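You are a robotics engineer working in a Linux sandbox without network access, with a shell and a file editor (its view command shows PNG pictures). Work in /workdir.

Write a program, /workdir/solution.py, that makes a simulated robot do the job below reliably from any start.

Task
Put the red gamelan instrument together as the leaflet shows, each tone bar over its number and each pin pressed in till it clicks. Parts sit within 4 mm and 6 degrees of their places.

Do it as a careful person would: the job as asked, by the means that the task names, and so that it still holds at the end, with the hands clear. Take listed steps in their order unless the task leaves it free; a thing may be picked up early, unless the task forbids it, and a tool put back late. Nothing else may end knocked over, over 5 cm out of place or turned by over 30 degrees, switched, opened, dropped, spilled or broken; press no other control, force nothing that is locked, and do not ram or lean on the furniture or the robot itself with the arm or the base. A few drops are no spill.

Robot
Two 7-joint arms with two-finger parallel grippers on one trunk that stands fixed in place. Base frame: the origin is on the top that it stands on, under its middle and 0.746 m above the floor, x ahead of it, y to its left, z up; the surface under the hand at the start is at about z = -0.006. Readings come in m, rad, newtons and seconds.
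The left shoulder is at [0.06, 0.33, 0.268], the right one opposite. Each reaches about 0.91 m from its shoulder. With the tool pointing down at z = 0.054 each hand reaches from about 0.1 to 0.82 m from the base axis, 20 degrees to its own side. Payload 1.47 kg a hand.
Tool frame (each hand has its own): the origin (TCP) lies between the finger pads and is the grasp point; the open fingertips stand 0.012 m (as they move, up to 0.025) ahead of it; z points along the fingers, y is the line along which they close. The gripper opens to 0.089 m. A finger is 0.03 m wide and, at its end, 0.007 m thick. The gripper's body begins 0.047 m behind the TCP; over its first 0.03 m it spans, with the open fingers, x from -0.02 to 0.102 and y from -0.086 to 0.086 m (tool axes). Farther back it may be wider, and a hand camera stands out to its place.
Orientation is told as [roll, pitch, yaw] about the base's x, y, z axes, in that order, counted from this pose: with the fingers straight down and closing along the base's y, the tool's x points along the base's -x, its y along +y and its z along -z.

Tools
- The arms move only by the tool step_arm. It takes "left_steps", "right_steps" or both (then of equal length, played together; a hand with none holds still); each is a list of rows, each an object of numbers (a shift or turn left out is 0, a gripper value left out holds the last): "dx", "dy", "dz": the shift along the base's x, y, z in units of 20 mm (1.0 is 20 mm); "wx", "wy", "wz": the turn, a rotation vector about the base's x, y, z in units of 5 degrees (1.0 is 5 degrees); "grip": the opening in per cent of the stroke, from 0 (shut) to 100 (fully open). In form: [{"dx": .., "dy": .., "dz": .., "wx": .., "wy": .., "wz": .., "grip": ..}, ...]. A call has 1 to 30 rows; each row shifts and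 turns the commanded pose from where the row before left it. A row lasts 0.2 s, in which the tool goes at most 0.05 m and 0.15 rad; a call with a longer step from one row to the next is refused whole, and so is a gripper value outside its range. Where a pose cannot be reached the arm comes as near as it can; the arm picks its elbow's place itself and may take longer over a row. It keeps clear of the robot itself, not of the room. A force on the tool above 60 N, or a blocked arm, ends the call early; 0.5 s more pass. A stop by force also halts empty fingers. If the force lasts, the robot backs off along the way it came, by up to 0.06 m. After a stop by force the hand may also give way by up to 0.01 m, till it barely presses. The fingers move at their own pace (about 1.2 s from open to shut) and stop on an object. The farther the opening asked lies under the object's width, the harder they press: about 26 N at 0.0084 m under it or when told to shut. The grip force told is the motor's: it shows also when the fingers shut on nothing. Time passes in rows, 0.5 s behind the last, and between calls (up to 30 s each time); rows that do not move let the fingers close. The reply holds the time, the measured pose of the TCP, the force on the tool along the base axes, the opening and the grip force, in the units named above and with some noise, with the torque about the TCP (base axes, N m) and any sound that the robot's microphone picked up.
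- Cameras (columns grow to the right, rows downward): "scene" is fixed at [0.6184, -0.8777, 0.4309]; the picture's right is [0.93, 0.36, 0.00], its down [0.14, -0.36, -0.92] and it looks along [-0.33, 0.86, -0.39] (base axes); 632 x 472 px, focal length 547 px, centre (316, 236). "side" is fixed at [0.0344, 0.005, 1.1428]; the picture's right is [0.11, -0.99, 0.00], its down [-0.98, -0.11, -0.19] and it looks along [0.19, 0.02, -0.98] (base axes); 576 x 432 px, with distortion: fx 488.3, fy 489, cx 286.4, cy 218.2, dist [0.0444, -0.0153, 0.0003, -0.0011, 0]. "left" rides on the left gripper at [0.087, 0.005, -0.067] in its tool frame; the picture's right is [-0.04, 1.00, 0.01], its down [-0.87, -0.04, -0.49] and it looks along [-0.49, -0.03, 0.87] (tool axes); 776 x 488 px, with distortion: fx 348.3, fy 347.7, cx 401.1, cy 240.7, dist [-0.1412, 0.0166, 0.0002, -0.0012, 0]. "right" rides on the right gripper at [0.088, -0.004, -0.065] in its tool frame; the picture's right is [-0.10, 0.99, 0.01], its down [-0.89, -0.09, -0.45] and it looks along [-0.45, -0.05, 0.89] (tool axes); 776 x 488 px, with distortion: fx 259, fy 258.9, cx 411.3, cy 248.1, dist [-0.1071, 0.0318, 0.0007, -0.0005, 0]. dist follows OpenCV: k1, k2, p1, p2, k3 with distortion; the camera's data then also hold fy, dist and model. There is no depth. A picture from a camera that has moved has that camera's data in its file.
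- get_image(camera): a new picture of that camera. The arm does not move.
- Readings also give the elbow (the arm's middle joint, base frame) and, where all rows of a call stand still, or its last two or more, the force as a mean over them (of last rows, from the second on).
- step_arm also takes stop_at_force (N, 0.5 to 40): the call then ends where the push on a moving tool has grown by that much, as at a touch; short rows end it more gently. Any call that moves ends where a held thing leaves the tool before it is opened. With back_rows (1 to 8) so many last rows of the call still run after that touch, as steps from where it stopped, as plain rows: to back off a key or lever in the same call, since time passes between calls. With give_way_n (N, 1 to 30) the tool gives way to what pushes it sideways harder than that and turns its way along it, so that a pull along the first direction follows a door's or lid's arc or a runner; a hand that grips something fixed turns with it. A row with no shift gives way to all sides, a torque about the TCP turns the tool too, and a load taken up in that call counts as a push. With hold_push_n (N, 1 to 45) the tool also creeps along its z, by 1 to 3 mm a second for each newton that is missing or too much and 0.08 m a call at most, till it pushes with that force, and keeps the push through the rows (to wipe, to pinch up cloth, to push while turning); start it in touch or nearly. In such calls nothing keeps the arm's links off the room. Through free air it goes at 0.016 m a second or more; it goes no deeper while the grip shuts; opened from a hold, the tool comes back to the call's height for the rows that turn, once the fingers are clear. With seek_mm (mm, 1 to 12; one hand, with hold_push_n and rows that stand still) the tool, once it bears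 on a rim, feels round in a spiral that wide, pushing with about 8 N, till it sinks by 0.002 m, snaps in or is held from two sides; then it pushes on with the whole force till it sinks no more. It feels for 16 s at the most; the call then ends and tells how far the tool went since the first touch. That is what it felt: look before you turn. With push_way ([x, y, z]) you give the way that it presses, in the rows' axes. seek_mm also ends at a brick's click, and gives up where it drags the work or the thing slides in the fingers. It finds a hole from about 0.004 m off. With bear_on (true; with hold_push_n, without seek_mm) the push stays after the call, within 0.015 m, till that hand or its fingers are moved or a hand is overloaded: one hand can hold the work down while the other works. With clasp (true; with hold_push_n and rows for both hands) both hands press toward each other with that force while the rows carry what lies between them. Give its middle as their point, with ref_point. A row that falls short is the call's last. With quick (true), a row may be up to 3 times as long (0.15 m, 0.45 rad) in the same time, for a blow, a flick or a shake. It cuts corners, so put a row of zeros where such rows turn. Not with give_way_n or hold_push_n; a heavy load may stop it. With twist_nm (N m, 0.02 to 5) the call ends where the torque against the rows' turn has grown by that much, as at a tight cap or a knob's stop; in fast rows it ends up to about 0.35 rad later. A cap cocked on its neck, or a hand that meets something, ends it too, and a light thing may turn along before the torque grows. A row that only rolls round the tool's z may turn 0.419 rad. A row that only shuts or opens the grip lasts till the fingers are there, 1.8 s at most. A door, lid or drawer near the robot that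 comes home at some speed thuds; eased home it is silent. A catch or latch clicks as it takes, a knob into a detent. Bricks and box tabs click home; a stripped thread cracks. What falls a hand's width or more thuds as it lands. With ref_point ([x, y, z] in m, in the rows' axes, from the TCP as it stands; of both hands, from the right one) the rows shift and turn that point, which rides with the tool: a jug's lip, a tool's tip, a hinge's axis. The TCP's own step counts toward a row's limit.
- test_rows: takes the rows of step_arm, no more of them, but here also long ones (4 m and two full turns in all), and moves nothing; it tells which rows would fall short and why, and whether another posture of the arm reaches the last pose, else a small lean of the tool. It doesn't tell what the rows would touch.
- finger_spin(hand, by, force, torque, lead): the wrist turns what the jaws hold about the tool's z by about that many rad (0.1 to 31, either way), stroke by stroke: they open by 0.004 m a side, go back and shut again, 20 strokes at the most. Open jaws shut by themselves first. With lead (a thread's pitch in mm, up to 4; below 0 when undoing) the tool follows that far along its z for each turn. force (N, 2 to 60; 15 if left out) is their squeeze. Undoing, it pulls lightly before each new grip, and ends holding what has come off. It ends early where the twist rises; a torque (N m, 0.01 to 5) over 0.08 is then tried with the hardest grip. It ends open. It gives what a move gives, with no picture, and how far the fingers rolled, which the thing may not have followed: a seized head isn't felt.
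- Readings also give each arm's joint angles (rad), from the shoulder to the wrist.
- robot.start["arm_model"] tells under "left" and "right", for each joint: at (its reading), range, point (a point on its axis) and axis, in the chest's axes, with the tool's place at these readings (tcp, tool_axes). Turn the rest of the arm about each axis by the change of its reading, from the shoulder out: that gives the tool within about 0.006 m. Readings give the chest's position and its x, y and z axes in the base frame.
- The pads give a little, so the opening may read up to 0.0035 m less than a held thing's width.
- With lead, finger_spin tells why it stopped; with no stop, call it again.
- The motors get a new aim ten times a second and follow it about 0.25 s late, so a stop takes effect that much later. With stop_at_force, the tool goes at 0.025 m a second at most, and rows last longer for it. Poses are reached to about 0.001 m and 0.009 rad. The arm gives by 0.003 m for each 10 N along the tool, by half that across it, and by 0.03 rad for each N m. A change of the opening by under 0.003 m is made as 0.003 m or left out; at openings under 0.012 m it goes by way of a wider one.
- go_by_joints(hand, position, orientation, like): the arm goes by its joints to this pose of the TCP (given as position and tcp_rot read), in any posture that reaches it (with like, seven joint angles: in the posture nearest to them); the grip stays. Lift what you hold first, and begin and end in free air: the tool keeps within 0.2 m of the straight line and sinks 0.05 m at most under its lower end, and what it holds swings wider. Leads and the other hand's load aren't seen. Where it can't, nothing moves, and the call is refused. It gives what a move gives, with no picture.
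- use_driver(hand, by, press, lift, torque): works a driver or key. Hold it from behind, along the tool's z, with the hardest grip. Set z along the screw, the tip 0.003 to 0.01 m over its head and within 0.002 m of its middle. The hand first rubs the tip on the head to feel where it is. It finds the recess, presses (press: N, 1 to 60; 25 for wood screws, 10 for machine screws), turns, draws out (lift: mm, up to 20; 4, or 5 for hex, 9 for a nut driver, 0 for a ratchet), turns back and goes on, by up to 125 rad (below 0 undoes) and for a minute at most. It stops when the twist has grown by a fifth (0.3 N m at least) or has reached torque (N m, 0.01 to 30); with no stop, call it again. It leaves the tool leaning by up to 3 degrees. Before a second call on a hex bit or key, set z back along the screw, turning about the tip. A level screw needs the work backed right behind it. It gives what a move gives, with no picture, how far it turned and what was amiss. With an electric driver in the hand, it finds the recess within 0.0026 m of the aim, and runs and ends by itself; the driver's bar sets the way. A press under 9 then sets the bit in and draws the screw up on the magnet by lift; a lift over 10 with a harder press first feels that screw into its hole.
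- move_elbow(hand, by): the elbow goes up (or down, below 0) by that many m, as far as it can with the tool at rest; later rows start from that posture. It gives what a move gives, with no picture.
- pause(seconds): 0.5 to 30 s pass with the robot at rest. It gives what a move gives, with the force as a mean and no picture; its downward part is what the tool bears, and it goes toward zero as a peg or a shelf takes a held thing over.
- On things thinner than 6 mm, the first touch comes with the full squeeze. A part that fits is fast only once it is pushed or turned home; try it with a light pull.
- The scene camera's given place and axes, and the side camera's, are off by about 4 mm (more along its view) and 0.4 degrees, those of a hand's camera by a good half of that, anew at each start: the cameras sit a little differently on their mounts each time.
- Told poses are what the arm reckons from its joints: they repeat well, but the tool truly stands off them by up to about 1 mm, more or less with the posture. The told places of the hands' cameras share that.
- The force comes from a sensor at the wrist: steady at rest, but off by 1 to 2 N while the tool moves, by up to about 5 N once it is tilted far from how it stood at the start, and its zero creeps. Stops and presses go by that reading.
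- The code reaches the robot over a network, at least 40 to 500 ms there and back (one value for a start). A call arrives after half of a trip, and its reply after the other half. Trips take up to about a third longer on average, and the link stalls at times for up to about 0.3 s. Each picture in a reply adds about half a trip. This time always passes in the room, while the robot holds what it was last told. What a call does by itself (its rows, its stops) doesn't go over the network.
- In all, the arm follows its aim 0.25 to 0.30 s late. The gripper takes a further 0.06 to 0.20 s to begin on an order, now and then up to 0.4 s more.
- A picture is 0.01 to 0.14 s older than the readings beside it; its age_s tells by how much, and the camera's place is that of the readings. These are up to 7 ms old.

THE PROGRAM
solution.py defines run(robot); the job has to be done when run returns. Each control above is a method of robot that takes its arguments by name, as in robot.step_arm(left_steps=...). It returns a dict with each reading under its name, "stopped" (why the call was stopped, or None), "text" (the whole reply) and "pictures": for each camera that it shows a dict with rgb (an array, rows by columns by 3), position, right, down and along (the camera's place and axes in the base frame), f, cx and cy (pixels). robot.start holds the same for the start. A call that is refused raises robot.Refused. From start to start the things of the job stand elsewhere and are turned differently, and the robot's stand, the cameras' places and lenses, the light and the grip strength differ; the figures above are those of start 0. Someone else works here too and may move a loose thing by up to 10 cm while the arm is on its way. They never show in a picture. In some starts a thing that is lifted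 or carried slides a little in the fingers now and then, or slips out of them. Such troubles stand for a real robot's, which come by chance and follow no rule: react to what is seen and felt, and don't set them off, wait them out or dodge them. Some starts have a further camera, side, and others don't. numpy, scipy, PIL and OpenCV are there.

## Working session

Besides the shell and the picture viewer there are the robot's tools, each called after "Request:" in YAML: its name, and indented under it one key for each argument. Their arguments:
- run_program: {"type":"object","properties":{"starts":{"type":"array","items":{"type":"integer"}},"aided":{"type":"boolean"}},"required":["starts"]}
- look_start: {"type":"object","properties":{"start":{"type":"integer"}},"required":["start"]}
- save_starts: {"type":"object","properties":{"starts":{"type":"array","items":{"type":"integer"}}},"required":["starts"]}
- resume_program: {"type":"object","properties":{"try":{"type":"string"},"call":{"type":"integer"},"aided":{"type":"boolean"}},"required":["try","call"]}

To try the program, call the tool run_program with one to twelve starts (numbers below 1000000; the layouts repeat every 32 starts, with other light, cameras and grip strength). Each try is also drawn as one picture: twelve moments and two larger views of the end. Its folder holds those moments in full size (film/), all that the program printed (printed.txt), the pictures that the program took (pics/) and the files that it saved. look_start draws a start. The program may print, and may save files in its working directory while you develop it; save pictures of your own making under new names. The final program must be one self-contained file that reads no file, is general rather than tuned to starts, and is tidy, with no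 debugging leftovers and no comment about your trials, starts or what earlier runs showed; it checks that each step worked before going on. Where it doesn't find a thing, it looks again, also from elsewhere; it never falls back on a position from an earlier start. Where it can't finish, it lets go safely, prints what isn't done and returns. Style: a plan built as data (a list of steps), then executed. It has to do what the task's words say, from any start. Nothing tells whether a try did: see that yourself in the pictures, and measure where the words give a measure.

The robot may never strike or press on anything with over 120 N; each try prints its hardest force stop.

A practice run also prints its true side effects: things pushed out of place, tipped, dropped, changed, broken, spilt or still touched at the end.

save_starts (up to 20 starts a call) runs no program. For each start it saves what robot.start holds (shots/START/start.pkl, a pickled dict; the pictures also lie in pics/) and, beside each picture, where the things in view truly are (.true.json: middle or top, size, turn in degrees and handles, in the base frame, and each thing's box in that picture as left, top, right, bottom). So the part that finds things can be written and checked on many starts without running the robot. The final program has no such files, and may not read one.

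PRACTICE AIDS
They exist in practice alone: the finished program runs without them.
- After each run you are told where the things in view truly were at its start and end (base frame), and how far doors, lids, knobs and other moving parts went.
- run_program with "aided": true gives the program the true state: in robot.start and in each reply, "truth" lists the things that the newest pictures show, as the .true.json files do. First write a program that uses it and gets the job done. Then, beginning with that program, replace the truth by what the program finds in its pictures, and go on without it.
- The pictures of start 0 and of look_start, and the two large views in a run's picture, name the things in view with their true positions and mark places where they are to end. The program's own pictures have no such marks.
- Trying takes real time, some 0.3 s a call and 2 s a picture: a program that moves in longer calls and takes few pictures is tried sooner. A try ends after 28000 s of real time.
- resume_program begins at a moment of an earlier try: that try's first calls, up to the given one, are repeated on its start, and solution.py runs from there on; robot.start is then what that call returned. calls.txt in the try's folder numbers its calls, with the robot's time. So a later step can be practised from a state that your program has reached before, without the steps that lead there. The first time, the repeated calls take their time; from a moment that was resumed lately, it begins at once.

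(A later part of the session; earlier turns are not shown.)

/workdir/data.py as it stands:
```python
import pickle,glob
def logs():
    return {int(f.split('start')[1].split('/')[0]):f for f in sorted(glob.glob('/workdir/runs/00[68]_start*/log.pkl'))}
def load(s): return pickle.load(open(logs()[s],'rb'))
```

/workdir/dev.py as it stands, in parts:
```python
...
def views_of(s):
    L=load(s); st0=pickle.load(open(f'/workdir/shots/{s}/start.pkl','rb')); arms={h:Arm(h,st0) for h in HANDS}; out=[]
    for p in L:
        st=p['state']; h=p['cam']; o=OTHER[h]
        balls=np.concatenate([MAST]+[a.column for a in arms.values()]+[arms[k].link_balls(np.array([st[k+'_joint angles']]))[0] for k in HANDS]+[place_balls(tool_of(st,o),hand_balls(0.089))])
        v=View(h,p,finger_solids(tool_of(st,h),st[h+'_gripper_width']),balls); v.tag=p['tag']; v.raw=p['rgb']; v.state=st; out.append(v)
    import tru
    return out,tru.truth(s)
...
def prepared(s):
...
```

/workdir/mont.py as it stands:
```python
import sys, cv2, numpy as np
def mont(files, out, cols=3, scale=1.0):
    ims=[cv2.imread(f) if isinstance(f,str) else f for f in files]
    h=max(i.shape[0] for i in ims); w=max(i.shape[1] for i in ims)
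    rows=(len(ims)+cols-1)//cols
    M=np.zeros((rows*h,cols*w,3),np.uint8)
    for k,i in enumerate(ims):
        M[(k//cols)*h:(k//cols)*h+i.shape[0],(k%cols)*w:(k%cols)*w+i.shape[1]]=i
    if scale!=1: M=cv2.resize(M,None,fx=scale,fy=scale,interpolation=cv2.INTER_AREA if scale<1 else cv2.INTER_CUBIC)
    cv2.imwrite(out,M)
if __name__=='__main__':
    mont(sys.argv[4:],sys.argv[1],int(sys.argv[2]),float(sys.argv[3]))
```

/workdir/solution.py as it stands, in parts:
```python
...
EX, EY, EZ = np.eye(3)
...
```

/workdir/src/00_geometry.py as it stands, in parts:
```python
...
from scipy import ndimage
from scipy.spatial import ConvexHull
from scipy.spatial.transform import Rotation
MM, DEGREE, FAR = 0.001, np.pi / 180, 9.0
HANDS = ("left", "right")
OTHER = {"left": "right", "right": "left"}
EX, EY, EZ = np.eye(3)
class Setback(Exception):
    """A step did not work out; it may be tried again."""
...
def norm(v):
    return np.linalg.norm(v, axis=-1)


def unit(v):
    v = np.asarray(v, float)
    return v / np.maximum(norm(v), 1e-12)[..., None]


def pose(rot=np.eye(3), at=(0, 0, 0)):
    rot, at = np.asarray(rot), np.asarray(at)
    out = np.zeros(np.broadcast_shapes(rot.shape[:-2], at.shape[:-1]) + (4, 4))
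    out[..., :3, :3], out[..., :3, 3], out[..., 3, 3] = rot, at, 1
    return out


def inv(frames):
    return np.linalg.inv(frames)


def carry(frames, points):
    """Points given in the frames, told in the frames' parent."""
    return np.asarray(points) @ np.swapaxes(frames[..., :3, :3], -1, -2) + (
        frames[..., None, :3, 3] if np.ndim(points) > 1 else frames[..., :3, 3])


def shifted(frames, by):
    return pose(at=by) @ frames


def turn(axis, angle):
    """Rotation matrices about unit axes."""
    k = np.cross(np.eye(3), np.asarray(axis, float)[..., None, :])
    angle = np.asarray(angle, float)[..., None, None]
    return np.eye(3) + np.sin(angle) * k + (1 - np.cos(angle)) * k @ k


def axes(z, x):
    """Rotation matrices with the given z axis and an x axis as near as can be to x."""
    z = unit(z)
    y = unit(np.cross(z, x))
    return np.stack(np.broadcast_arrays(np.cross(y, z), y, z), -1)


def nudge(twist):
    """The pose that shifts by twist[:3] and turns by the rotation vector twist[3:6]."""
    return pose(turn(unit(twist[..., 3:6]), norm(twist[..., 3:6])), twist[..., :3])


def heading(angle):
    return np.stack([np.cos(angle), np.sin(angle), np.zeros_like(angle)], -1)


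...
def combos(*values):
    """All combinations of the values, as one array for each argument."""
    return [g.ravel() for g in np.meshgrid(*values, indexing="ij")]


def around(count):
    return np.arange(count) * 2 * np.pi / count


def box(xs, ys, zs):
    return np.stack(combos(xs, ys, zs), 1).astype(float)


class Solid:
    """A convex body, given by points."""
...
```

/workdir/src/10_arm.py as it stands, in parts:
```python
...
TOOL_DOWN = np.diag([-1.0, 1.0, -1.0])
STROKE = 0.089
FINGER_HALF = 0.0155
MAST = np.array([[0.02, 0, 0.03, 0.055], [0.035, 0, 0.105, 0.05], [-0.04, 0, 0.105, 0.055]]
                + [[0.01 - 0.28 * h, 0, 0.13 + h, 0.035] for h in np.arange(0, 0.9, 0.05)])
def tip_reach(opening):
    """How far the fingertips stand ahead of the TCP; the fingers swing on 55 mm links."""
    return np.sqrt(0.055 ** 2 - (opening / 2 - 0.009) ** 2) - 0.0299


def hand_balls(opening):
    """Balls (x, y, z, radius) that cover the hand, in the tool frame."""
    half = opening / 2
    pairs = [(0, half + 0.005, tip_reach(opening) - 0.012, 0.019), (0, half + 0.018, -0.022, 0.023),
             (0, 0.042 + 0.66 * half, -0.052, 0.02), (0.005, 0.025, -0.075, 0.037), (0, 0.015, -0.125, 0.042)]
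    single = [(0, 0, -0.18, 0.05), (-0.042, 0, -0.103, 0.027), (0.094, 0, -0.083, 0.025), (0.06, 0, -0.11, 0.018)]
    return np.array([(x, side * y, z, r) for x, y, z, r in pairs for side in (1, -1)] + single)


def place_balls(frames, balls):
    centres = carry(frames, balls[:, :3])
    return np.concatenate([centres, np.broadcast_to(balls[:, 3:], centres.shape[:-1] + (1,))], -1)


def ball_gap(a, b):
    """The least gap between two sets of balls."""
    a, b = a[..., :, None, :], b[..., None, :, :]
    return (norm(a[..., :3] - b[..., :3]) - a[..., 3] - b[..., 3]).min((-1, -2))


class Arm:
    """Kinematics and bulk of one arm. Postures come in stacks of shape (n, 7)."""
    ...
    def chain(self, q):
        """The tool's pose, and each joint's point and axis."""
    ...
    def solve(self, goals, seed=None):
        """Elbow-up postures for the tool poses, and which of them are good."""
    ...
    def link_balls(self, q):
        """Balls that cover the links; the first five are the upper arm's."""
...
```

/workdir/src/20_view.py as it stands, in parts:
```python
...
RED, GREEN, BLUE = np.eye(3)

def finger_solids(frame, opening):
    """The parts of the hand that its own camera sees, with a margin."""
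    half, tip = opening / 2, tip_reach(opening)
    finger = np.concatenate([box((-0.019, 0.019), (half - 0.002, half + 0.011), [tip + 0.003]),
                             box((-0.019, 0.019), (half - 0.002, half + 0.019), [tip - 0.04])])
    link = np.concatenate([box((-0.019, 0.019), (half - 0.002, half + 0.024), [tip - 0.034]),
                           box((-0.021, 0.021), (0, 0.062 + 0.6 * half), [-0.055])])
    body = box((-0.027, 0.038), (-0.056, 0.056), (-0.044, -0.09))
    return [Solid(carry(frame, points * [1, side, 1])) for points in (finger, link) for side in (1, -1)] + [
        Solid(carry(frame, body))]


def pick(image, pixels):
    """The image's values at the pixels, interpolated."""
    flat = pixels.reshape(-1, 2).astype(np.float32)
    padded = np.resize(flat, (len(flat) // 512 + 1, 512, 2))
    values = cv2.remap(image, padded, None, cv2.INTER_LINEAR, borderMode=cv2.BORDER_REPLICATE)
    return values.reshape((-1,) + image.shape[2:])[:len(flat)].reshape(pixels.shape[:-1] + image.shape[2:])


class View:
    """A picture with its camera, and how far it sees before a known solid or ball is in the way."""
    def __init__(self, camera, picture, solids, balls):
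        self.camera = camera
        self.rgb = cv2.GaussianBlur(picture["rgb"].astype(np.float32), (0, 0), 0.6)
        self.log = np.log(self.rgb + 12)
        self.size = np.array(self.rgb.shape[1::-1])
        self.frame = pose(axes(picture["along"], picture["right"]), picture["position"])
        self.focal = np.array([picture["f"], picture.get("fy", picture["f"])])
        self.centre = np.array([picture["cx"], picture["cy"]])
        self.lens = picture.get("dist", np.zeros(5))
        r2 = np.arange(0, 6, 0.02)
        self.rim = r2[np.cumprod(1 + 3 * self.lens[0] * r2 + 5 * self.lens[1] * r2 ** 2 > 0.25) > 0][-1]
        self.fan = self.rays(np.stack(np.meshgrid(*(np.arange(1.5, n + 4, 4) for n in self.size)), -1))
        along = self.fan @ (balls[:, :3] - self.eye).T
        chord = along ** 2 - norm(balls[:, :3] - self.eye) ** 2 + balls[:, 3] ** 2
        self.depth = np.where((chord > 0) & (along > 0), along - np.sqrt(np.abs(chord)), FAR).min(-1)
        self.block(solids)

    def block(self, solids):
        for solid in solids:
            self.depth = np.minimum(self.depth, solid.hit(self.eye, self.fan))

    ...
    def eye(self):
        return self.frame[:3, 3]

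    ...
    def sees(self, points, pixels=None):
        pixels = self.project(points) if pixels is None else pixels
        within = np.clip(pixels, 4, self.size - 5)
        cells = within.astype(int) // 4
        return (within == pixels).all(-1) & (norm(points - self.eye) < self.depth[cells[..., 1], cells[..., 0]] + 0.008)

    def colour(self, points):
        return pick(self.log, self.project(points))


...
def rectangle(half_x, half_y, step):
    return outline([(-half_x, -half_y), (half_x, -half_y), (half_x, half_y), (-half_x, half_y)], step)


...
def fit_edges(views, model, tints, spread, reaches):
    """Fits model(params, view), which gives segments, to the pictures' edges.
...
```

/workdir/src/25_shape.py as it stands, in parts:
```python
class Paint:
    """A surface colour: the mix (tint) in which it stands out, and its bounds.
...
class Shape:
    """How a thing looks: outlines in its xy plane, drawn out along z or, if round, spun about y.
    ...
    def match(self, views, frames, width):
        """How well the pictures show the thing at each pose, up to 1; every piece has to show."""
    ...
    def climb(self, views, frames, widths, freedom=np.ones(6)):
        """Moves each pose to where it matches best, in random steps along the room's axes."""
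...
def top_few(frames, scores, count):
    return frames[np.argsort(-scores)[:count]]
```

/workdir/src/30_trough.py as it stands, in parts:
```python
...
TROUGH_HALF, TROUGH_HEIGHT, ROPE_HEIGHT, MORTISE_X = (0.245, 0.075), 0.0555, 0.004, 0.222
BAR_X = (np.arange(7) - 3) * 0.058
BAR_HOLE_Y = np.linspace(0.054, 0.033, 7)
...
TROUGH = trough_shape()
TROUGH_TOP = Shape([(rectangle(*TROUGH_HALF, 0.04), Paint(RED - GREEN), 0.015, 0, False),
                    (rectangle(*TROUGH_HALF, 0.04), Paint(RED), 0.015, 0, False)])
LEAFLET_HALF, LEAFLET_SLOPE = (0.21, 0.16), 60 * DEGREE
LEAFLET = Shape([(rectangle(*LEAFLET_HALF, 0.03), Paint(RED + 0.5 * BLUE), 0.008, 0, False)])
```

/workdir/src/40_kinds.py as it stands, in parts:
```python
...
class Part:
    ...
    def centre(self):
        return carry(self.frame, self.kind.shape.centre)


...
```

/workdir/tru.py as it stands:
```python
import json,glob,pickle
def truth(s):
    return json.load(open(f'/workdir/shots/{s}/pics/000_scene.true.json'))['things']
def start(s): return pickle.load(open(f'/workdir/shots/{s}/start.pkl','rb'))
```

```bash
cd /workdir && cat > exp/t5.py <<'E'
from dev import *
import tru
TH=(0.425,0.61); TABLE=Shape([(rectangle(*TH,0.04),Paint((-3,1.5,1.5)),0.03,0,False)])
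for s in sorted(logs()):
    V,tr,F,sc=prepared(s); tz=F[2,3]-0.0555*sc; t0=time.time(); st=tru.start(s)
    O=[v for v in V if v.tag=='over']+[View('scene',st['pictures']['scene'],[],MAST)]
    x,y,a=combos(np.arange(-0.1,0.11,0.04),np.arange(-0.12,0.13,0.04),np.radians(np.arange(-9,10,3)))
    fr=pose(turn(EZ,a),np.c_[x+F[0,3],y+F[1,3],0*x+tz])
    fr,q=TABLE.climb(O,top_few(fr,TABLE.match(O,fr,0.04),5),np.geomspace(0.04,0.012,6),[1,1,0,0,0,1]); T=fr[q.argmax()]
    model=lambda p,v:carry(T@pose(turn(EZ,p[2]),[p[0],p[1],0]),TABLE.segments*[1+p[3],1+p[4],1])
    out=[]
    for W in (O,V):
        p,sh=fit_edges(W,model,TABLE.paint.tint,[.03]*2+[.05]*3,[20,14,8,4,2]); T2=T@pose(turn(EZ,p[2]),[p[0],p[1],0])
        out+=[round(sh,2),T2[:2,3]-F[:2,3],np.degrees(T2[1,0]).round(1),np.array(TH)*(1+p[3:])]
    print(s,round(sc,2),q.max().round(2),*out)
E
./py exp/t5.py
```

```text
0 1.06 0.55 0.8 [ 0.013 -0.002] 0.9 [0.423 0.65 ] 0.85 [ 0.013 -0.001] 1.0 [0.424 0.65 ]
2 1.0 0.58 0.58 [0.016 0.021] 0.2 [0.425 0.628] 0.93 [ 0.015 -0.001] 0.1 [0.425 0.65 ]
7 1.02 0.45 0.39 [0.043 0.022] -2.2 [0.425 0.626] 0.81 [ 0.041 -0.002] -2.3 [0.424 0.65 ]
9 1.05 0.54 0.55 [0.017 0.039] -3.5 [0.424 0.607] 0.83 [ 0.015 -0.002] -3.5 [0.424 0.649]
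10 1.05 0.47 0.62 [ 0.028 -0.004] 5.1 [0.424 0.65 ] 0.84 [ 0.028 -0.004] 5.1 [0.424 0.649]
12 0.93 0.5 0.77 [ 0.015 -0.008] 1.4 [0.426 0.651] 0.96 [ 0.014 -0.009] 1.5 [0.424 0.649]
14 0.94 0.67 0.63 [0.023 0.001] 5.7 [0.427 0.615] 0.67 [ 0.023 -0.011] 5.6 [0.425 0.626]
15 0.97 0.62 0.68 [0.031 0.015] 6.2 [0.424 0.645] 0.87 [0.031 0.02 ] 6.2 [0.424 0.649]
17 0.99 0.61 0.42 [0.012 0.034] 5.5 [0.424 0.615] 0.86 [0.015 0.   ] 5.5 [0.424 0.649]
18 1.01 0.46 0.62 [0.037 0.017] 4.3 [0.444 0.649] 0.9 [0.019 0.016] 4.0 [0.424 0.65 ]
19 0.93 0.59 0.52 [0.013 0.037] -2.6 [0.424 0.612] 0.88 [ 0.016 -0.001] -1.8 [0.424 0.649]
22 0.97 0.54 0.75 [ 0.017 -0.03 ] 5.2 [0.421 0.656] 0.75 [ 0.02 -0.04] 5.4 [0.424 0.608]
26 0.94 0.64 0.57 [0.047 0.   ] -2.0 [0.421 0.633] 0.84 [0.047 0.016] -1.6 [0.424 0.65 ]
28 1.0 0.67 0.38 [ 0.008 -0.037] 4.4 [0.425 0.62 ] 0.91 [ 0.015 -0.006] 4.1 [0.424 0.649]
29 1.02 0.59 0.58 [0.028 0.003] 0.7 [0.429 0.651] 0.93 [0.02  0.005] 1.3 [0.425 0.65 ]
31 0.95 0.45 0.53 [-0.003 -0.031] -3.3 [0.423 0.651] 0.65 [-0.006 -0.099] -3.3 [0.424 0.583]
```

```bash
cd /workdir && df -h . | tail -1 && cat >> src/30_trough.py <<'E'
E
python3 - <<'E'
s=open('src/30_trough.py').read().rstrip('\n')
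s+='''
TABLE_HALF = (0.425, 0.65)
TABLE = Shape([(rectangle(*TABLE_HALF, 0.04), Paint((-3, 1.5, 1.5)), 0.03, 0, False)])


def trough_boxes():
    """The trough's body, its front shelf, the two cradles and the posts."""
    return ([box((-0.245, 0.245), (-0.075, 0.075), (-0.07, 0)), box((-0.085, 0.085), (-0.127, 0), (-0.07, -0.042))]
            + [box((x - 0.005, x + 0.005), (-0.121, -0.095), (-0.07, -0.014)) for x in (-0.035, 0.035)]
            + [box((-0.003, 0.003), (-0.003, 0.003), (0, 0.023)) + [x, y, 0] for x, y in zip(BAR_X, BAR_HOLE_Y)])


'''
open('src/30_trough.py','w').write(s)

s=open('src/20_view.py').read()
i=s.index('def finger_solids'); j=s.index('def pick(')
s=s[:i]+s[j:]
s=s.replace('''        self.log = np.log(self.rgb + 12)
''','''        self.log = np.log(self.rgb + 12)
''').replace('''    def block(self''','''    def correct(self, fix, gains):
        self.frame, self.fan = self.frame @ fix, self.fan @ (self.frame @ fix @ inv(self.frame))[:3, :3].T
        self.log = np.log(self.rgb * np.float32(gains) + 12)

    def block(self''')
open('src/20_view.py','w').write(s)

s=open('src/10_arm.py').read()
s=s.replace('''def hand_balls(opening):''','''def hand_boxes(opening, margin):
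    """Convex pieces of the fingers and the palm, in the tool frame."""
    half, tip, wide = opening / 2, tip_reach(opening), (-FINGER_HALF - margin, FINGER_HALF + margin)
    root = box(wide, (half - margin, half + 0.013 + 2 * margin), [tip - 0.04])
    finger = np.concatenate([root, box(wide, (half - margin, half + 0.008 + margin), [tip + margin])])
    link = np.concatenate([root, box(wide, (0, 0.06 + 0.6 * half + margin), (-0.042 - 0.3 * half, -0.075))])
    return [finger, link, finger * [1, -1, 1], link * [1, -1, 1], box((-0.027, 0.038), (-0.056, 0.056), (-0.044, -0.15))]


def hand_points(openings):
    """Points on the fingers, the palm and the camera for each opening, in the tool frame."""
    half, tip = openings[:, None] / 2, tip_reach(openings)[:, None]
    out, back = np.array([(0, 0), (3, 0), (6, 0), (6, 7), (12, 13), (12, 21), (12, 30), (13, 39)]).T * MM
    share = np.linspace(0.2, 1, 5)
    y = np.c_[half + out, (1 - share) * (half + 0.013) + share * (0.058 + 0.68 * half)]
    z = np.c_[tip - back, (1 - share) * (tip - 0.039) + share * (-0.041 - 0.45 * half)]
    sides = [np.stack([np.full_like(y, x), side * y, z], -1) for x in np.linspace(-1, 1, 5) * FINGER_HALF for side in (1, -1)]
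    palm = np.concatenate([box((-0.025, 0.005, 0.035), np.linspace(-0.053, 0.053, 5), [-0.046]),
                           box((0.075, 0.114), (-0.022, 0.022), [-0.066]), box([-0.058], (-0.018, 0.018), [-0.084])])
    return np.concatenate(sides + [np.broadcast_to(palm, (len(y),) + palm.shape)], 1)


def hand_balls(opening):''').replace('cover the hand, in the tool frame."""','cover the hand, in the tool frame; the first six are the fingers\'."""')
open('src/10_arm.py','w').write(s)
E
sed -i "s/finger_solids(tool_of(st,h),st\[h+'_gripper_width'\])/[Solid(carry(tool_of(st,h),b)) for b in hand_boxes(st[h+'_gripper_width'],0.003)]/" dev.py
cat > src/50_room.py <<'E'
# --------------------------------------------------------------------------
# The room
# --------------------------------------------------------------------------

LEVEL = np.array([1, 1, 0, 0, 0, 1])


def level_poses(xs, ys, z, degrees):
    x, y, yaw = combos(xs, ys, degrees)
    return pose(turn(EZ, yaw * DEGREE), np.c_[x, y, np.full_like(x, z)])


def locate(shape, views, frames, widths, freedom):
    frames, scores = shape.climb(views, top_few(frames, shape.match(views, frames, widths[0]), 5), widths, freedom)
    if scores.max() < 0.25:
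        raise Setback("the table, the trough or the leaflet is not in sight")
    return frames[scores.argmax()]


class Room:
    """What stands fixed. Till it is measured, narrow bounds keep the arms near the robot."""

    def __init__(self):
        self.trough, self.table, self.page, self.scale, self.table_z = None, None, None, 1.0, 0.0
        self.space = Solid(box((-0.7, 0.64), (-0.8, 0.52), (-1, 2)))
        self.leaflet = Solid(np.concatenate([box((0.46, 1), (-1, 1), [0]), box((0.62, 1), (-1, 1), [0.29])]))
        self.screens, self.fixtures = [], []
        self.camera_fixes = {}

    @property
    def ceiling(self):
        """Nothing on the table but the leaflet reaches this high."""
        return self.table_z + 0.135 * self.scale

    def gap(self, balls):
        return (np.minimum(-self.space.distance(balls[..., :3]), self.leaflet.distance(balls[..., :3])) - balls[..., 3]).min(-1)

    def on_table(self, points, margin=0.0):
        return (np.abs(carry(inv(self.table), points)[..., :2]) < np.array(TABLE_HALF) - margin).all(-1)

    def find_trough(self, views):
        frames = level_poses(np.arange(0.2, 0.46, 0.025), np.arange(-0.33, 0.34, 0.03), 0.05, np.arange(-122, -57, 8))
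        rough = locate(TROUGH_TOP, views, frames, np.geomspace(0.025, 0.008, 6), LEVEL)
        scales, x, z = combos(np.arange(0.88, 1.13, 0.02), np.arange(-0.028, 0.029, 0.004), (-0.007, 0, 0.007))
        frames = rough @ pose(at=np.c_[x, 0 * x, z])
        best = TROUGH.match(views, frames @ pose(scales[:, None, None] * np.eye(3)), 0.005).argmax()
        self.trough, self.scale = frames[best], scales[best]
        self.fit_trough(views, 1e-3)

    def fit_trough(self, views, doubt):
        """Fits the trough's place and size together with how each hand camera truly sits."""
        def model(params, view):
            fix = nudge(params[5:].reshape(2, 6)[HANDS.index(view.camera)])
            trough = self.trough @ pose(turn(EZ, params[3]) * (self.scale + params[4]), params[:3])
            return carry(view.frame @ inv(view.frame @ fix) @ trough, TROUGH.segments)

        spread = np.r_[0.01, 0.01, 0.01, 0.03, 0.03, doubt * np.tile([0.002, 0.002, 0.003, 0.005, 0.005, 0.005], 2)]
        params, share = fit_edges([v for v in views if v.camera in HANDS], model, TROUGH.paint.tint, spread, (8, 6, 4, 3, 2, 2))
        if share < 0.6:
            raise Setback("the trough does not show clearly")
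        self.trough, self.scale = self.trough @ pose(turn(EZ, params[3]), params[:3]), self.scale + params[4]
        self.table_z = self.trough[2, 3] - TROUGH_HEIGHT * self.scale
        return nudge(params[5:].reshape(2, 6))

    def calibrate(self, views):
        """Finds each hand camera's true seat and, from the leaflet's white, its colour cast."""
        paper = carry(self.page, box(np.linspace(-0.19, 0.19, 20), np.linspace(-0.15, 0.05, 10), [0.003]))
        for hand, fix in zip(HANDS, self.fit_trough(views, 1)):
            own = [view for view in views if view.camera == hand]
            whites = np.concatenate([view.colour(paper[view.sees(paper)]) for view in own] + [np.ones((1, 3))])
            self.camera_fixes[hand] = fix, np.exp(PAPER - np.median(whites - whites.mean(1, keepdims=True), 0))
            for view in own:
                view.correct(*self.camera_fixes[hand])

    def find_furniture(self, views, arms):
        """The table, whose far edge and left end have walls near them, and the leaflet on its easel."""
        near = np.arange(-0.09, 0.1, 0.03)
        frames = level_poses(self.trough[0, 3] + near, self.trough[1, 3] + near, self.table_z, np.arange(-12, 13, 3))
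        self.table = locate(TABLE, views, frames, np.geomspace(0.04, 0.008, 8), LEVEL)
        self.space = Solid(carry(self.table, box((-1.1, TABLE_HALF[0] - 0.005), (-0.95, TABLE_HALF[1] + 0.08), (-1, 2))))
        feet = level_poses(np.arange(-0.2, 0.21, 0.02), np.arange(0.15, 0.36, 0.012), -0.05 * self.scale, np.arange(-16, 17, 4))
        frames = self.trough @ feet @ pose(turn(EX, LEAFLET_SLOPE)) @ pose(at=LEAFLET_HALF[1] * EY)
        page = locate(LEAFLET, views, frames, np.geomspace(0.025, 0.006, 8), LEVEL)

        def model(params, _):
            return carry(shifted(page, [*params[:2], 0]), LEAFLET.segments * [1 + params[2], 1, 1])

        params, _ = fit_edges(views, model, LEAFLET.paint.tint, (0.01, 0.01, 0.05), (14, 10, 6, 3))
        self.page, face = shifted(page, [*params[:2], 0]), model(params, None).reshape(-1, 3)
        back = face - 0.02 * unit(page[:3, 2] * [1, 1, 0])
        self.leaflet = Solid(np.concatenate([face, back, face - 0.02 * page[:3, 1], back * [1, 1, 0] - 0.02 * EZ]))
        self.fixtures = [Solid(carry(self.trough, self.scale * corners)) for corners in trough_boxes()] + [self.leaflet]
        self.fixtures += [Solid(box((-0.078, 0.078), (-0.078, 0.078), (-0.03, 0.012)) + [*arm.shoulder[:2], 0]) for arm in arms]
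        self.screens = [self.fixtures[0], self.leaflet]


def clutter_heights(views, cells, table_z, levels):
    """How high wood or brass may stand on each cell: up to where some view looks past it."""
    points = cells[..., None, :] + (table_z + levels)[:, None] * EZ
    blocked = np.ones(points.shape[:-1], bool)
    for view in views:
        unsure = points[blocked]
        blocked[blocked] = ~view.sees(unsure) | (view.colour(unsure) @ (RED - (GREEN + BLUE) / 2) > 0.12)
        blocked = np.logical_and.accumulate(blocked, -1)
    return np.append(-FAR, levels + 0.003)[blocked.sum(-1)]


class Clutter:
    """The racks and blocks round a part, as a field of distances."""
    CELL, HALF, TOP = 0.0025, 0.12, 0.1

    def __init__(self, room, part, fresh_views, old_views):
        self.origin = np.append(part.centre[:2] - self.HALF, room.table_z)
        steps, levels = np.arange(0, 2 * self.HALF, self.CELL), np.arange(0.006, 0.062, 0.004)
        cells = box(steps + self.origin[0], steps + self.origin[1], [0]).reshape(len(steps), len(steps), 3)
        fresh, old = (clutter_heights(views, cells, room.table_z, levels) for views in (fresh_views, old_views))
        heights = np.minimum(fresh, np.maximum(old, 0.032))
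        own = KDTree(part.points[:, :2]).query(cells[..., :2], distance_upper_bound=0.004)[0] < FAR
        trough = np.any([solid.distance(cells) < 0.003 for solid in room.fixtures[:2]], 0)
        heights[own | trough] = -FAR
        full = heights[..., None] > np.arange(0, self.TOP, self.CELL)
        full[0, 0, 0] = True
        outside, inside = ndimage.distance_transform_edt(~full), ndimage.distance_transform_edt(full)
        self.field = self.CELL * np.where(full, 0.5 - inside, outside - 0.5)

    def distance(self, points):
        return ndimage.map_coordinates(self.field, np.moveaxis((points - self.origin) / self.CELL, -1, 0), order=1, cval=FAR)


E
sed -i 's/^from scipy.spatial import ConvexHull/from scipy.spatial import ConvexHull, KDTree/' src/00_geometry.py
sed -i 's/^TABLE_HALF = /PAPER = np.array([0.02, 0.03, -0.05])\nTABLE_HALF = /' src/30_trough.py
cat > src/60_body.py <<'E'
# --------------------------------------------------------------------------
# Moving and looking
# --------------------------------------------------------------------------

def between(start, goal, shares):
    """Poses on the straight way from start to goal."""
    swing = Rotation.from_matrix(goal[:3, :3] @ start[:3, :3].T).as_rotvec()
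    return pose(turn(unit(swing), shares * norm(swing)) @ start[:3, :3],
                start[:3, 3] + shares[:, None] * (goal[:3, 3] - start[:3, 3]))


class Body:
    """The robot's controls. Moves through free air are checked against the room and the robot."""

    def __init__(self, robot, room):
        self.robot, self.room, self.now = robot, room, robot.start
        self.arms = {hand: Arm(hand, robot.start) for hand in HANDS}
        self.loads = dict.fromkeys(HANDS)
        self.mounts = {hand: inv(self.tool(hand)) @ self.look(hand).frame for hand in HANDS}

    def call(self, control, **arguments):
        try:
            self.now = getattr(self.robot, control)(**arguments)
        except self.robot.Refused as refusal:
            raise Setback(f"{control} was refused: {refusal}") from refusal

    def tool(self, hand):
        rot = Rotation.from_euler("xyz", self.now[f"{hand}_tcp_rot"]).as_matrix()
        return pose(rot @ TOOL_DOWN, self.now[f"{hand}_position"])

    def joints(self, hand):
        return np.array(self.now[f"{hand}_joint angles"])

    def opening(self, hand):
        return np.clip(self.now[f"{hand}_gripper_width"], 0, STROKE)

    def force(self, hand):
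        return np.array(self.now[f"{hand}_contact_force"])

    def bulk(self, hand, q=None):
        """Balls round the arm's links, the hand and its load."""
        q = self.joints(hand)[None] if q is None else q
        balls, load = hand_balls(self.opening(hand)), self.loads[hand]
        if load:
            corners = box(*zip(load.kind.points.min(0), load.kind.points.max(0)))
            balls = np.concatenate([balls, np.c_[carry(load.frame, corners), np.full(8, MM)]])
        return np.concatenate([self.arms[hand].link_balls(q), place_balls(self.arms[hand].chain(q)[0], balls)], 1)

    def gap(self, hand, q, low=False):
        """How clear the postures are of all but the other arm; low leaves out the fingers and the clutter."""
        balls = self.bulk(hand, q)
        upper_arm, front = balls[:, :5], balls[:, 12:]
        bulky = np.concatenate([balls[:, :13], balls[:, 19:27]], 1) if low else balls
        floating = balls[:, :13] if low else balls
        return np.min([self.room.gap(bulky), (floating[..., 2] - floating[..., 3]).min(1) - self.room.ceiling,
                       ball_gap(balls, np.concatenate([MAST, self.arms[OTHER[hand]].column])),
                       ball_gap(front, self.arms[hand].column), ball_gap(front, upper_arm)], 0)

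    def reach(self, hand, stages, low=False):
        """Postures for ways that pass through the stages' poses, and which ways are good."""
        q, good = self.arms[hand].solve(stages[0])
        good &= self.gap(hand, q) > 0.004
        postures = [q]
        for goals in stages[1:]:
            q = q.copy()
            if good.any():
                q[good], fine = self.arms[hand].solve(goals[good], q[good])
                good[good] = fine & (self.gap(hand, q[good], low) > 0.002) & (np.abs(q - postures[-1])[good].max(1) < 1.3)
            postures.append(q)
        return np.stack(postures, 1), good

    def effort(self, hand, postures):
        return np.abs(postures[:, 0] - self.joints(hand)).max(1) + 0.5 * np.abs(postures[:, :, 4]).max(1)

    def hover(self, tools, load=None):
        """The tool poses, raised till the hand and a load, given in the tool frame, are over the clutter."""
        balls = place_balls(tools, hand_balls(STROKE))
        lowest = np.minimum((balls[..., 2] - balls[..., 3]).min(-1), tools[..., 2, 3] - 0.033)
        if load is not None:
            lowest = np.minimum(lowest, carry(tools, load)[..., 2].min(-1))
        return shifted(tools, np.maximum(self.room.ceiling + 0.016 - lowest, 0)[..., None] * EZ)

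    def leg_is_free(self, hand, starts, ends, mind_other):
        """For each leg: whether the joints can go straight, as go_by_joints asks, no nearer to things than its ends."""
        q = np.linspace(starts, ends, 21, axis=1)
        flat = q.reshape(-1, 7)
        gaps = self.gap(hand, flat)
        if mind_other:
            gaps = np.minimum(gaps, ball_gap(self.bulk(hand, flat), self.bulk(OTHER[hand])) - 0.01)
        gaps, way = gaps.reshape(q.shape[:2]), self.arms[hand].chain(flat)[0][:, :3, 3].reshape(len(q), -1, 3)
        return ((gaps.min(1) > np.minimum(gaps[:, [0, -1]].min(1) - 0.002, 0.002))
                & (way[..., 2].min(1) > way[:, [0, -1], 2].min(1) - 0.04)
                & (norm(way - np.linspace(way[:, 0], way[:, -1], 21, axis=1)).max(1) < 0.17))

    def route(self, hand, goal, mind_other):
        """Postures that lead to the goal, by way of up to two others."""
        start, arm, random = self.joints(hand), self.arms[hand], np.random.default_rng(0)
        if self.leg_is_free(hand, start[None], goal[None], mind_other)[0]:
            return [goal]
        for spread, count in itertools.product((0.15, 0.3, 0.5, 0.8), (1, 2)):
            vias = np.linspace(start, goal, count + 2)[1:-1] if count == 1 else np.array([start, goal])
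            vias = vias + spread * (random.normal(size=(30, count, 7)) * [1, 1, 0, 1, 0.7, 0.7, 1] - [0, 1, 0, 0, 0, 0, 0])
            vias = np.clip(vias, arm.range[:, 0] + 0.15, arm.range[:, 1] - 0.15)
            ways = np.concatenate([np.tile(start, (30, 1, 1)), vias, np.tile(goal, (30, 1, 1))], 1)
            flat = vias.reshape(-1, 7)
            clear = (self.gap(hand, flat) > 0.02) & (flat[:, 3] > 0.75) & (np.abs(flat[:, 5]) > 0.25)
            if mind_other:
                clear &= ball_gap(self.bulk(hand, flat), self.bulk(OTHER[hand])) > 0.03
            ways = ways[clear.reshape(30, count).all(1)]
            for leg in range(count + 1):
                if len(ways):
                    ways = ways[self.leg_is_free(hand, ways[:, leg], ways[:, leg + 1], mind_other)]
            if len(ways):
                return list(ways[np.abs(np.diff(ways, axis=1)).max(2).sum(1).argmin(), 1:])
        raise Setback(f"the {hand} arm finds no free way")

    def follow(self, hand, route):
        for q in route:
            tool = self.arms[hand].chain(q[None])[0][0]
            self.call("go_by_joints", hand=hand, position=tool[:3, 3].tolist(), like=q.tolist(),
                      orientation=Rotation.from_matrix(tool[:3, :3] @ TOOL_DOWN).as_euler("xyz").tolist())
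            if self.now["stopped"]:
                raise Setback(f"the {hand} arm was stopped: {self.now['stopped']}")

    def park(self, hand, clear_of):
        """Folds the arm away over its own foot, clear of these balls."""
        arm = self.arms[hand]
        radius, angle, z = combos((0.22, 0.3), np.arange(-30, 151, 15) * DEGREE, (0.36, 0.56))
        places = arm.shoulder * [1, 1, 0] + radius[:, None] * heading(angle * np.sign(arm.shoulder[1])) + z[:, None] * EZ
        q, _ = arm.solve(pose(TOOL_DOWN, places))
        q[:, 6] = np.clip(self.joints(hand)[6], -2, 2)
        gaps = np.minimum(ball_gap(self.bulk(hand, q), clear_of), ball_gap(self.bulk(hand, q), self.bulk(OTHER[hand])))
        costs = np.abs(angle - 1.1) + 2 * radius - z - 20 * np.minimum(gaps, 0.1) + FAR * (self.gap(hand, q) < 0.02)
        if gaps[costs.argmin()] < 0.015:
            raise Setback(f"the {hand} arm cannot get out of the way")
        self.rise(hand)
        self.follow(hand, self.route(hand, q[costs.argmin()], True))

    def make_way(self, hand, postures):
        balls = self.bulk(hand, postures).reshape(-1, 4)
        if ball_gap(self.bulk(OTHER[hand]), balls)[0] < 0.045:
            self.park(OTHER[hand], balls)

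    def travel(self, hand, postures):
        """Goes to the first posture, with the other arm out of the way of all of them."""
        self.rise(hand)
        route = self.route(hand, postures[0], False)
        stops = np.array([self.joints(hand), *route, *postures[1:]])
        self.make_way(hand, np.linspace(stops[:-1], stops[1:], 12).reshape(-1, 7))
        self.follow(hand, route)

    def glide(self, hand, goal, speed=0.15, **options):
        """Moves the tool straight to the goal; tells why it was stopped, if it was."""
        start = self.tool(hand)
        shift, swing = goal[:3, 3] - start[:3, 3], Rotation.from_matrix(goal[:3, :3] @ start[:3, :3].T).as_rotvec()
        count = int(np.clip(np.ceil(max(norm(shift) / (0.2 * speed), norm(swing) / 0.11)), 1, 30))
        row = dict(zip(("dx", "dy", "dz", "wx", "wy", "wz"), (np.r_[shift / 0.02, swing / (5 * DEGREE)] / count).tolist()))
        self.call("step_arm", **{f"{hand}_steps": [row] * count}, **options)
        return self.now["stopped"]

    def move(self, hand, goal, speed=0.15, **options):
        """A glide that has to get through."""
        if self.glide(hand, goal, speed, **options):
            raise Setback(f"the {hand} hand was stopped: {self.now['stopped']}")

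    def rise(self, hand):
        tool, load = self.tool(hand), self.loads[hand]
        goal = self.hover(tool, load and load.points)
        if goal[2, 3] > tool[2, 3] + 0.008:
            self.move(hand, goal)

    def grip(self, hand, opening):
        if abs(self.opening(hand) - opening) > 0.001:
            self.call("step_arm", **{f"{hand}_steps": [{"grip": float(np.clip(100 * opening / STROKE, 0, 100))}]})
        return self.opening(hand)

    def look(self, camera):
        """A new picture, with the robot, the trough and the leaflet marked as standing in its way."""
        solids, balls = list(self.room.screens), [MAST]
        for hand, arm in self.arms.items():
            solids += [Solid(carry(self.tool(hand), corners)) for corners in hand_boxes(self.opening(hand), 0.002)]
            bulk = self.bulk(hand)[0]
            balls += [arm.column, bulk[:13]] + [bulk[19:27]] * (hand != camera)
        view = View(camera, self.robot.get_image(camera=camera)["pictures"][camera], solids, np.concatenate(balls))
        if camera in self.room.camera_fixes:
            view.correct(*self.room.camera_fixes[camera])
        return view

    def sweep(self, hands, target, offsets):
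        """Pictures of the target from places near these offsets from it, by the hand that gets there best."""
        dx, dy, dz, roll = combos((0, -0.05, 0.05, -0.11, 0.11), (0, -0.06, 0.06, -0.13, 0.13), (0, 0.06), around(12))
        aside, options = np.c_[dx, dy, dz], []
        for hand in hands:
            eyes = target + np.array(offsets)[:, None] + aside
            tools = pose(axes(target - eyes, heading(roll)) @ turn(EX, -0.17), eyes) @ inv(self.mounts[hand])
            postures, good = self.reach(hand, tools)
            costs = self.effort(hand, postures) + 40 * norm(aside) + 3 * norm(target - self.tool(hand)[:3, 3])
            options += [(costs[k], hand, postures[k], tools[:, k]) for k in np.flatnonzero(good)]
        if not options:
            raise Setback("no camera gets a view of the place")
        _, hand, postures, tools = min(options, key=lambda option: option[0])
        self.travel(hand, postures)
        views = [self.look(hand)]
        for tool in tools[1:]:
            self.move(hand, tool)
            views.append(self.look(hand))
        return views


E
```

```text
/dev/vda        252G  2.7G   79G   4% /
```

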